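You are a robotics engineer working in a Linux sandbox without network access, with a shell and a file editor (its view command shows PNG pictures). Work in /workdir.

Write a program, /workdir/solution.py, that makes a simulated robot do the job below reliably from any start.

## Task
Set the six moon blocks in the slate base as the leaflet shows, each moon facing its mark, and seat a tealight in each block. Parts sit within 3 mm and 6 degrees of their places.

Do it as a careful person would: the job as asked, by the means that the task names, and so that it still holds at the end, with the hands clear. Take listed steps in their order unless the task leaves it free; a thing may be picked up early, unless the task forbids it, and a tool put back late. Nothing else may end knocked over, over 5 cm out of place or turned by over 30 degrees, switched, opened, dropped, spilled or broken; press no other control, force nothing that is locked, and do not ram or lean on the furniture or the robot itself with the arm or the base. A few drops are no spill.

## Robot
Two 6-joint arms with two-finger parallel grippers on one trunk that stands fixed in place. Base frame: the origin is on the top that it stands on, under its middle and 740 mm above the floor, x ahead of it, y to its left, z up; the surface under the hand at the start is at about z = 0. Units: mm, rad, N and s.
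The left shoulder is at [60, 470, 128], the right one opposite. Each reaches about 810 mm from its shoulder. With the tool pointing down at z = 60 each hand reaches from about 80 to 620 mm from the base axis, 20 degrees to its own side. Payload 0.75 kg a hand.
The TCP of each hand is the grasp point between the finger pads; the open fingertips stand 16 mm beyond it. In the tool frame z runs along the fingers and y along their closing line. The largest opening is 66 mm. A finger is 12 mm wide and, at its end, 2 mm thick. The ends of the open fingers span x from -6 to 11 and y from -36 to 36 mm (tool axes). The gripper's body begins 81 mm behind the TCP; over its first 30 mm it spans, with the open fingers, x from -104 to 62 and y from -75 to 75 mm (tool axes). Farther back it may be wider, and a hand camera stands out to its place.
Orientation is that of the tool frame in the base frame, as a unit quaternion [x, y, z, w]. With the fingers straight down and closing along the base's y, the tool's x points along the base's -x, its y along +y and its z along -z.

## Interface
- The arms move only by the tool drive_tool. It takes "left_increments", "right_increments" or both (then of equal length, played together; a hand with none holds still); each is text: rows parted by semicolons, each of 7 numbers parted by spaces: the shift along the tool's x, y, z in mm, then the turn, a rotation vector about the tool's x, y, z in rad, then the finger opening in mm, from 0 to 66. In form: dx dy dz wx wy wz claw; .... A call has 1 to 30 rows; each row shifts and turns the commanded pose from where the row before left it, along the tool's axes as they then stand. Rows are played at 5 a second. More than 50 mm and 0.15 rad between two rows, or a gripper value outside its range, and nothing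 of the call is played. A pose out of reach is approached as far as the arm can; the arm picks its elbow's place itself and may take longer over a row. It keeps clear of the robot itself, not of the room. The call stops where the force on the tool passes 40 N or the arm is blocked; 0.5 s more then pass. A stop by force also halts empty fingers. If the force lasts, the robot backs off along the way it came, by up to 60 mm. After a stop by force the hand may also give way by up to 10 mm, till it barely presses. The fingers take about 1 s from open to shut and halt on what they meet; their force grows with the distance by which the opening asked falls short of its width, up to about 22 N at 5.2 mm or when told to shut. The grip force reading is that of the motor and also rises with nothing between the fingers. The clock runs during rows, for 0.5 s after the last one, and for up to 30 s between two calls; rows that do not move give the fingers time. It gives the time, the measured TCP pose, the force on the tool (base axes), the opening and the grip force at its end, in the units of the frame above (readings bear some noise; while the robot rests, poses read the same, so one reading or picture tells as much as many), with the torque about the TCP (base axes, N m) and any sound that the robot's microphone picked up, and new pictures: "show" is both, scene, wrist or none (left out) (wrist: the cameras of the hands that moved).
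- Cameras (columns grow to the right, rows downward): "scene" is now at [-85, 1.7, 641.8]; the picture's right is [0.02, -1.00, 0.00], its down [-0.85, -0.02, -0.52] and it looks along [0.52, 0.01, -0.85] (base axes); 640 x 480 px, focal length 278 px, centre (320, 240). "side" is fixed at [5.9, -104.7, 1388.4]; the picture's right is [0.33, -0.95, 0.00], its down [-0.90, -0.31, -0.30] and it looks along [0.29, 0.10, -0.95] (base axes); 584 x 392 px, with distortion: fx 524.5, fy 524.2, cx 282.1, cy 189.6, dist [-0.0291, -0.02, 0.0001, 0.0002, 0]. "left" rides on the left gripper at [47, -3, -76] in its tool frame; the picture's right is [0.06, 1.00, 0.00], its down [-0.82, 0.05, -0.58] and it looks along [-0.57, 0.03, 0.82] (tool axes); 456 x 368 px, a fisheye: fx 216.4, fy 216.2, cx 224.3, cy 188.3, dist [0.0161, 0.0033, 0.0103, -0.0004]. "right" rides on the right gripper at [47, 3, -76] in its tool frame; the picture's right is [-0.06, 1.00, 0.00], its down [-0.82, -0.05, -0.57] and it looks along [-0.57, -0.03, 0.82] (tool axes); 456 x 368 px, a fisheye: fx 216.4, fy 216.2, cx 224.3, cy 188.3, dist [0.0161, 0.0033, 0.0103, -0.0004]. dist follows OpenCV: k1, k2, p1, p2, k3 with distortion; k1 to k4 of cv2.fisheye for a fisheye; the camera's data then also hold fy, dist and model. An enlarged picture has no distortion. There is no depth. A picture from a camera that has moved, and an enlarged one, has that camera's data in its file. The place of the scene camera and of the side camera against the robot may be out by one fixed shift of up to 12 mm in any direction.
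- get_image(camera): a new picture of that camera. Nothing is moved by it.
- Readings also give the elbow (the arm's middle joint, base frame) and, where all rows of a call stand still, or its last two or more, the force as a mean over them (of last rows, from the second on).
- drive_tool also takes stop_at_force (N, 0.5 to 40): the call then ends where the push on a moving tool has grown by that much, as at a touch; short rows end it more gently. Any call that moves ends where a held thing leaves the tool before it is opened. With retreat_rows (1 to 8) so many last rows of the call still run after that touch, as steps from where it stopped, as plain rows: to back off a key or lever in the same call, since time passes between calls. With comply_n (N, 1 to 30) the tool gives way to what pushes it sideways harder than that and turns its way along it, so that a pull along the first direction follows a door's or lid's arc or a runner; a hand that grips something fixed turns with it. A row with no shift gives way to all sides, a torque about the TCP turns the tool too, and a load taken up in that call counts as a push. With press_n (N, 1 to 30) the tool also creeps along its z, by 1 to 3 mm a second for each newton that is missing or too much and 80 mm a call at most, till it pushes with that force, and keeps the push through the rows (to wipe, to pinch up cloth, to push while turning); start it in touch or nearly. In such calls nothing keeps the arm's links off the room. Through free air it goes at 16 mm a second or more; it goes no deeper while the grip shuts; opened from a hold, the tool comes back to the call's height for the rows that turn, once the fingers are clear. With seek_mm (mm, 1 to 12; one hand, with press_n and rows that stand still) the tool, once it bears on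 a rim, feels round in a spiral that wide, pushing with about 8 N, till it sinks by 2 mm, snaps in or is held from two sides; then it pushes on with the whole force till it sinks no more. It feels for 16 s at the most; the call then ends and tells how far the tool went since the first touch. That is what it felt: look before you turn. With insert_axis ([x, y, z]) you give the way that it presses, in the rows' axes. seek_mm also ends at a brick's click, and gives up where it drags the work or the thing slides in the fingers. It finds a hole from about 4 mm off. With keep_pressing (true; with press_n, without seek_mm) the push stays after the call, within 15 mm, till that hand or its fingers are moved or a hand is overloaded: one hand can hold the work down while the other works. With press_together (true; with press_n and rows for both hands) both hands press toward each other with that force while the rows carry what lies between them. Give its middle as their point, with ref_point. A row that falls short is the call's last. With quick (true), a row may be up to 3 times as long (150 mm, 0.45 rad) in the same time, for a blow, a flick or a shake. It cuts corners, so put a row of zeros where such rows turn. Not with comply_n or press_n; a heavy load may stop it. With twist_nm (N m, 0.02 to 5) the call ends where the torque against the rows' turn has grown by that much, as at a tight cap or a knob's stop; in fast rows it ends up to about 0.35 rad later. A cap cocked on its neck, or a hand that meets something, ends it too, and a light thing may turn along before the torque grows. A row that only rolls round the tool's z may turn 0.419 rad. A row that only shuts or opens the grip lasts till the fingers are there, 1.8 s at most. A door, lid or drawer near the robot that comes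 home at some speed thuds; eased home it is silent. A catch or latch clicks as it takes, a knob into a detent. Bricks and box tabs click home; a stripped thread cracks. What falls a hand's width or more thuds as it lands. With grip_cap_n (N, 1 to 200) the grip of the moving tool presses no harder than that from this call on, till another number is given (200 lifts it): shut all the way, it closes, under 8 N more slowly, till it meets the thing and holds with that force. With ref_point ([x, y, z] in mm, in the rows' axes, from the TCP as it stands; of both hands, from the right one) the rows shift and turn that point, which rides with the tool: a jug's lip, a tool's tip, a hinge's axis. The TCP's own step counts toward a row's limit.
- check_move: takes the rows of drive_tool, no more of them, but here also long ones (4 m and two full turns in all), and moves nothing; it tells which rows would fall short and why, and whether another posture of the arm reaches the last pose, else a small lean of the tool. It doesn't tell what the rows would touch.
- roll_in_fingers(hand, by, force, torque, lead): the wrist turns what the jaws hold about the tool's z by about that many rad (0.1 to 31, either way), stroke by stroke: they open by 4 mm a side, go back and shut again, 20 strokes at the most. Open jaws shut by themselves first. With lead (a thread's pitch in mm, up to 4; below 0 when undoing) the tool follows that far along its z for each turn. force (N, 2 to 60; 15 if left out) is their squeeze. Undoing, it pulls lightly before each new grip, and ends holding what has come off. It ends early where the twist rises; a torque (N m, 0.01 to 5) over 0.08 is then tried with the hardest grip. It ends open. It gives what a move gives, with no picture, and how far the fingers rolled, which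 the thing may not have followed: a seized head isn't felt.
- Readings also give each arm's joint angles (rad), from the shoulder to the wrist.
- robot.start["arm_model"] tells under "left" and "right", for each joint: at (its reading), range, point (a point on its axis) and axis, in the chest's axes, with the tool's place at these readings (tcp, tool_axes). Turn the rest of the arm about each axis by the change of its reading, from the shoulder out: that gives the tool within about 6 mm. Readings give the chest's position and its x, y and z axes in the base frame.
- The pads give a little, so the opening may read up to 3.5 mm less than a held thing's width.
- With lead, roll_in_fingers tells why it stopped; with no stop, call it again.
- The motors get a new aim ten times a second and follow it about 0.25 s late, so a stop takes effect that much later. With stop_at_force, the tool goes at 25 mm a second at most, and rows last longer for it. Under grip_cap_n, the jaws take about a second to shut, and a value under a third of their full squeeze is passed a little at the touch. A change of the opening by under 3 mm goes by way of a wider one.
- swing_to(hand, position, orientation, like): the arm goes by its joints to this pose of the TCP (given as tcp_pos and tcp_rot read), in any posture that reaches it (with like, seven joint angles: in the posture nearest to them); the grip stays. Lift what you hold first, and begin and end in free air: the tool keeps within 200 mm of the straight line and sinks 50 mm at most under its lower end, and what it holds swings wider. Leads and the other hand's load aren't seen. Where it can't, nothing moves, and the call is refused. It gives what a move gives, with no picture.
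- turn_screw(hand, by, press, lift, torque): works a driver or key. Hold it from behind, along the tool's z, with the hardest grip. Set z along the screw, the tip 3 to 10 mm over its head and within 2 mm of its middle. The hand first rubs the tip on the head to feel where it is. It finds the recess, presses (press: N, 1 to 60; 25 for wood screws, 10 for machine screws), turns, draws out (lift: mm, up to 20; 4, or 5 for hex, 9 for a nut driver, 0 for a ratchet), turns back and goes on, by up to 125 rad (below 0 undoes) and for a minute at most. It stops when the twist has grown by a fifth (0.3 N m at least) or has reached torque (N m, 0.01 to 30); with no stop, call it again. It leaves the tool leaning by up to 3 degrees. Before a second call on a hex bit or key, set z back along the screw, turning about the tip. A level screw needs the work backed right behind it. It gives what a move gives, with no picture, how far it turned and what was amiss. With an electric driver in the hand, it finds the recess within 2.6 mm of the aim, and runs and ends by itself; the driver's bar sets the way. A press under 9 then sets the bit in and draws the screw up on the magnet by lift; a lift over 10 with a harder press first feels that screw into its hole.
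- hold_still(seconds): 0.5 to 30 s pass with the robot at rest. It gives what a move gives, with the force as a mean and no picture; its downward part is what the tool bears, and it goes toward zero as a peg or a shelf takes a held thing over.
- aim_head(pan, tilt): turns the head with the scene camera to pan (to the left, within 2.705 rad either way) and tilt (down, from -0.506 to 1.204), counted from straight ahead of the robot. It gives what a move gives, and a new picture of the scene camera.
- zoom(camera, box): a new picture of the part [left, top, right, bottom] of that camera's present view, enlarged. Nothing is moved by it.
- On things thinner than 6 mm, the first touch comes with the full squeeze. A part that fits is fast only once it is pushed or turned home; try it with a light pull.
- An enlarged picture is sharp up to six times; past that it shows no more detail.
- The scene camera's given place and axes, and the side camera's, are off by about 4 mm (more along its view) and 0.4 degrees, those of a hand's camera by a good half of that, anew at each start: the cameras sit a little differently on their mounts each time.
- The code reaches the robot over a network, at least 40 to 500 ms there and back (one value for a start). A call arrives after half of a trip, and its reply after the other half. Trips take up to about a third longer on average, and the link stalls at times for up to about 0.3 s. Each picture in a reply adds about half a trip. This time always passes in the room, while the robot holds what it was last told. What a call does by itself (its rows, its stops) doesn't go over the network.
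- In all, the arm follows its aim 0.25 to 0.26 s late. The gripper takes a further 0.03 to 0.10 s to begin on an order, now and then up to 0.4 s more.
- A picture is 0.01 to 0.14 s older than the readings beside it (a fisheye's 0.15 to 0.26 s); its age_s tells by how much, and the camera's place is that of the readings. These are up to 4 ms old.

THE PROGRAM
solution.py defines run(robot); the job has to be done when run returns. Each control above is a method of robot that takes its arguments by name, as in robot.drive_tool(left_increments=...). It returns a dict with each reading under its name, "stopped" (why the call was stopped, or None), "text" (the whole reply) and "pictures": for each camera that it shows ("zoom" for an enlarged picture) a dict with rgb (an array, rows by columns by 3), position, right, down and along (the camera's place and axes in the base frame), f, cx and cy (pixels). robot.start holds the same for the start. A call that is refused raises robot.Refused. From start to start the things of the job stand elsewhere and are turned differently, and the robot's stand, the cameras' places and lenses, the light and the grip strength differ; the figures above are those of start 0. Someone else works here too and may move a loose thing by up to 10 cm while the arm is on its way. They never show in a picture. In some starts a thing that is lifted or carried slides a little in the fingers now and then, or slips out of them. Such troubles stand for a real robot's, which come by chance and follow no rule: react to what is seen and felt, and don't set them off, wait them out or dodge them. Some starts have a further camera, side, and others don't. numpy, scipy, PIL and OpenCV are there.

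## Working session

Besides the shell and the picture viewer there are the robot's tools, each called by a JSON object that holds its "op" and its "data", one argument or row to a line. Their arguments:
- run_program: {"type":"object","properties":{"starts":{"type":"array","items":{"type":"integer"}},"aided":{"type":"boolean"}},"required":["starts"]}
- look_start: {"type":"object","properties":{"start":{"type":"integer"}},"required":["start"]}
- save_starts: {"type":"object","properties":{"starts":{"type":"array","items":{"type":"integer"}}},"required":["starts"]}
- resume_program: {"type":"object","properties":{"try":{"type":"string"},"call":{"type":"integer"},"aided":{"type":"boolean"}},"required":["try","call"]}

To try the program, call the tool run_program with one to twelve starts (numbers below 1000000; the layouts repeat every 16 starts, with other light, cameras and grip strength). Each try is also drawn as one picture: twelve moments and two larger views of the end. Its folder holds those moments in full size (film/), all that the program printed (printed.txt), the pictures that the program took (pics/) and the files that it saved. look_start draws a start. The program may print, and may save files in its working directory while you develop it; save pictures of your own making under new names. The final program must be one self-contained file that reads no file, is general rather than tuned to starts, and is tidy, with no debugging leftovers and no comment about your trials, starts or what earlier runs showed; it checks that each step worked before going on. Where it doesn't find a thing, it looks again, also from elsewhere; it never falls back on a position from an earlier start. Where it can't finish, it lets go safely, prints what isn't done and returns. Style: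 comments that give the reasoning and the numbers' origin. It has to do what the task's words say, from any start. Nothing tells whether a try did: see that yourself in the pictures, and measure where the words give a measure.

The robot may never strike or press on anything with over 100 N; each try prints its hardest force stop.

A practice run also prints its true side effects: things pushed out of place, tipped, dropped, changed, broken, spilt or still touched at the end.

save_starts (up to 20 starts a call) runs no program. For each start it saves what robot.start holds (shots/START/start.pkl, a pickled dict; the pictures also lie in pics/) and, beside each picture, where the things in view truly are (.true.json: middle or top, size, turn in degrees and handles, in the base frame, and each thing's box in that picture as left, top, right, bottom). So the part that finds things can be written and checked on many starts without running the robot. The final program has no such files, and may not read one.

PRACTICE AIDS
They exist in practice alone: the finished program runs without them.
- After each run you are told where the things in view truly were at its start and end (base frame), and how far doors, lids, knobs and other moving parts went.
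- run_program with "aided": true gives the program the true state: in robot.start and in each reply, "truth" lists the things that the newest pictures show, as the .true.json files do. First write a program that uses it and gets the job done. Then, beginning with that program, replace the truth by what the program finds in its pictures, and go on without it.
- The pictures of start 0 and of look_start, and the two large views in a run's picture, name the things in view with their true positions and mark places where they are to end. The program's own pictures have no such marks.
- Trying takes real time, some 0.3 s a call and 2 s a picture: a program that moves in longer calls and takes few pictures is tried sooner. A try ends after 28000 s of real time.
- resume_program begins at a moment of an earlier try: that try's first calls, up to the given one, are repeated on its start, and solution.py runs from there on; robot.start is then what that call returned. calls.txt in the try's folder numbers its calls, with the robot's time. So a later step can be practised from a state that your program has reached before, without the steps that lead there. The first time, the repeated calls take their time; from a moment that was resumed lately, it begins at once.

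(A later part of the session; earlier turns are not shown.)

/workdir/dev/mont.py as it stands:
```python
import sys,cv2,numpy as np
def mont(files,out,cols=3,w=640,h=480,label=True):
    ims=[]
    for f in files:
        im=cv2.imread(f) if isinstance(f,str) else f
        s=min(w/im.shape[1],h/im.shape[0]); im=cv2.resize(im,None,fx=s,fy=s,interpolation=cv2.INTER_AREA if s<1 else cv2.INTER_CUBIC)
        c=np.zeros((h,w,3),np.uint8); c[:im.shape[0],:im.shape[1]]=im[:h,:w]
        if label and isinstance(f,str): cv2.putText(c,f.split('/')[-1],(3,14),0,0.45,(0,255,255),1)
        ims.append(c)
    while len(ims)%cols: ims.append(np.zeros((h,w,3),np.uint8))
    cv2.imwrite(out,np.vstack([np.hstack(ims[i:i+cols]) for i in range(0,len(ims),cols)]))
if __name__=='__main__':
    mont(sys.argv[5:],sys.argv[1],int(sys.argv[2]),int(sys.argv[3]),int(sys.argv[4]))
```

```bash
cd /workdir && cat > /tmp/seq3.py <<'E'
import sys,glob,os,cv2,numpy as np
sys.path.insert(0,'dev')
from mont import mont
rows=[('runs/026_start141099',59,68),('runs/025_start42018',110,120),('runs/025_start53027',299,308),('runs/025_start75045',200,207),('runs/025_start97063',183,200)]
ims=[]
for d,a,b in rows:
    fs=sorted(glob.glob(d+'/pics/*.png'),key=lambda f:int(os.path.basename(f).split('_')[0]))
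    n=lambda f:int(os.path.basename(f).split('_')[0])
    mid=[f for f in fs if a<n(f)<b]
    print(d,[n(f) for f in mid])
    def sc(k):
        im=cv2.imread(f'{d}/pics/{k:03d}_scene.png')[130:400,110:560].copy(); cv2.putText(im,d.split('start')[1]+f' {k}',(3,14),0,0.5,(0,0,255),1); return im
    ims+= [sc(a),mid[-2],mid[-1],sc(b)]
mont(ims,'/tmp/tr.png',4,440,280)
E
python3 /tmp/seq3.py
```

```text
runs/026_start141099 [60, 61, 64, 65]
runs/025_start42018 [111, 112, 114, 117, 118]
runs/025_start53027 [300, 301, 303, 305, 306]
runs/025_start75045 [201, 202, 204, 205]
runs/025_start97063 [184, 185, 187, 188, 190, 191, 193, 194, 197, 198]
```

View /tmp/tr.png

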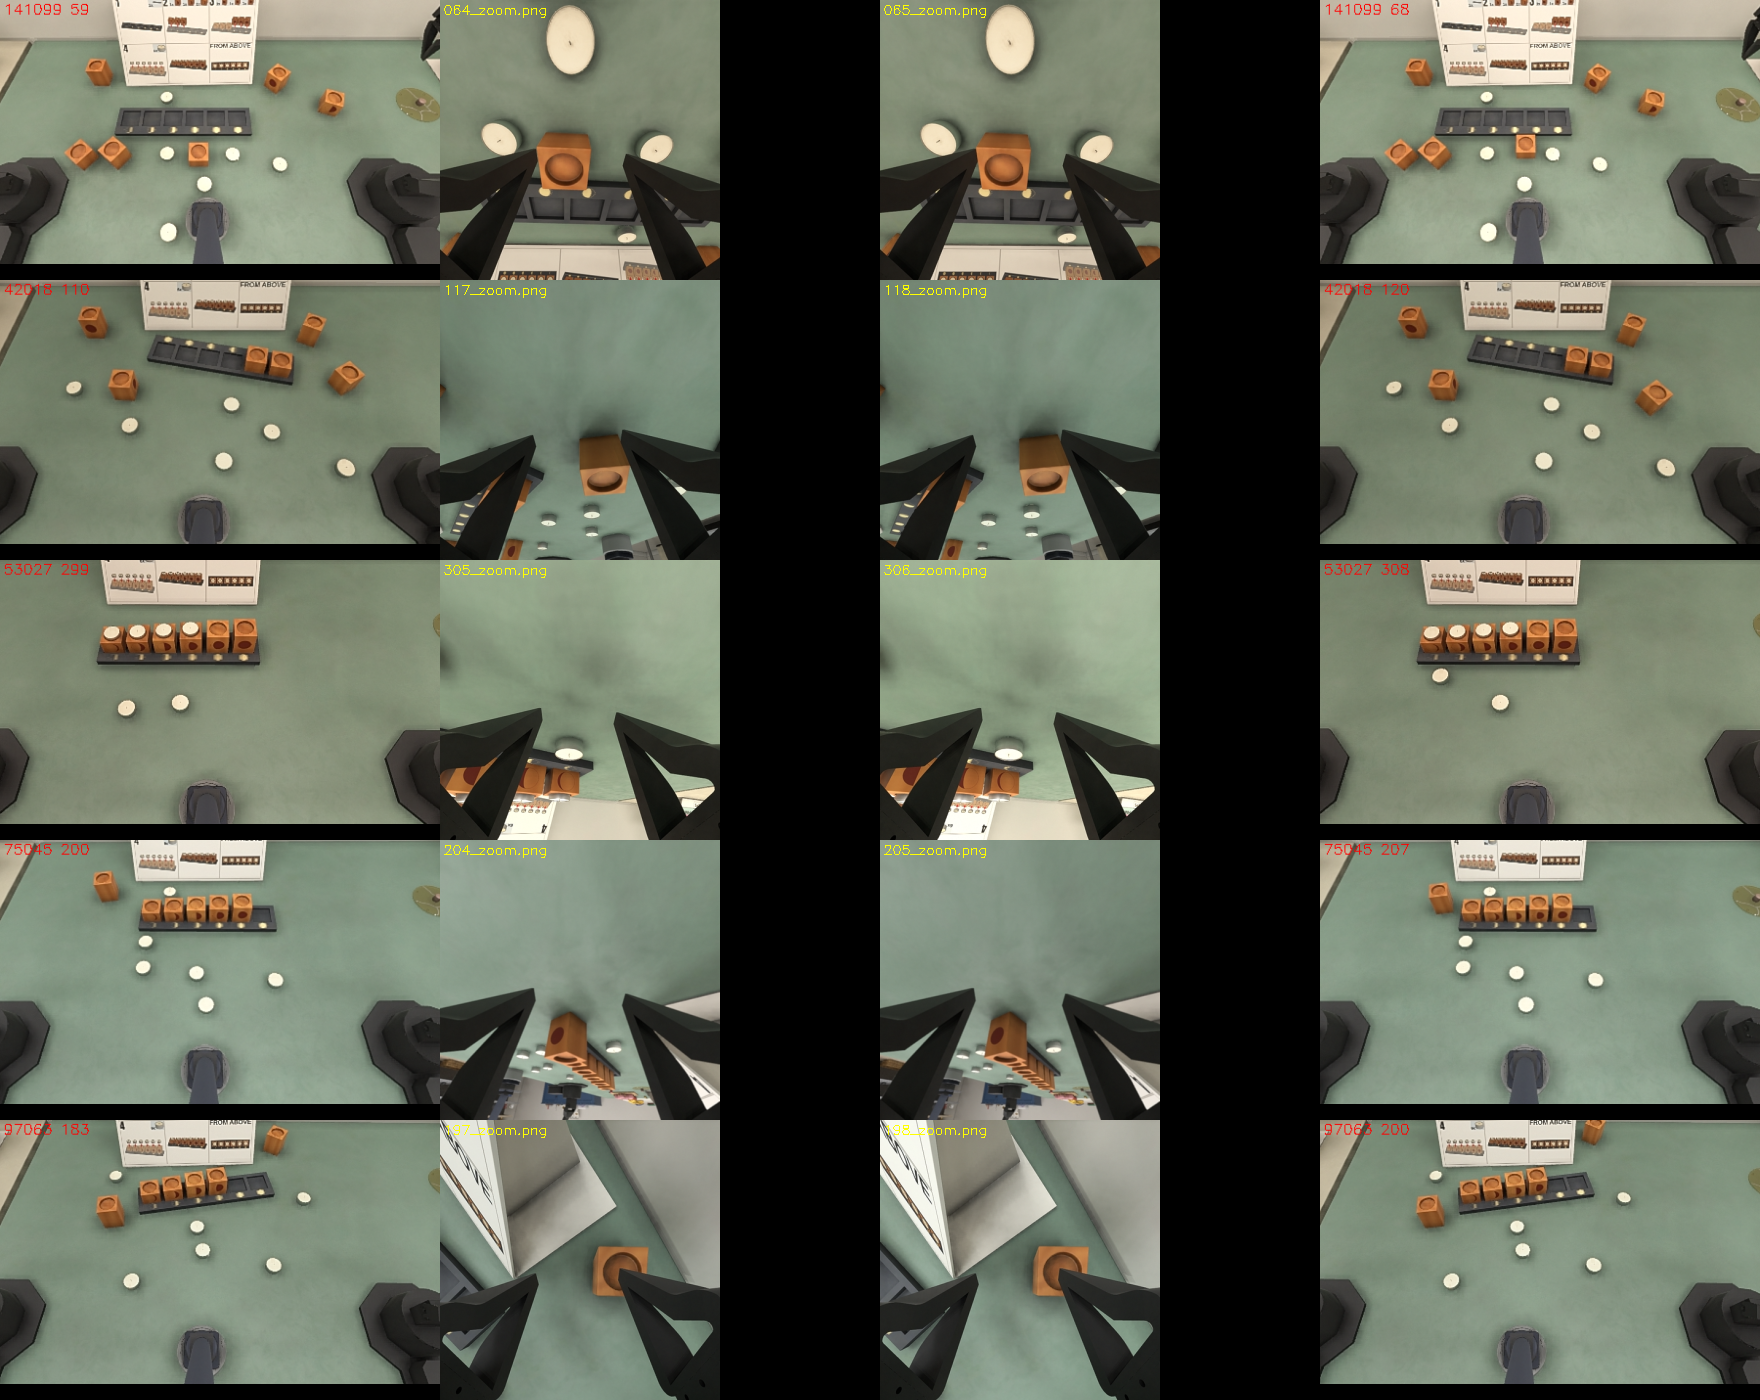

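```bash
cd /workdir && md5sum solution.py runs/025_*/solution.py runs/026_*/solution.py | awk '{print $1}' | sort | uniq -c; grep -n -E "open\(|np\.load|pickle|truth|imwrite|note\(" solution.py; cat runs/025_*/printed.txt runs/026_*/printed.txt | sort | uniq -c
```

```text
     17 c9410394ddfa7d9704222c8838b02dec
     16 All six blocks are set, each with its tealight.
      2 the left arm fell short: out of reach
      1 the left hand doesn't find the full moon block as it should be
      1 the left hand doesn't find the tealight as it should be
      1 the left hand doesn't find the thin crescent block as it should be
      1 the right hand doesn't find the half moon block as it should be
      1 the right hand doesn't find the nearly full moon block as it should be
```

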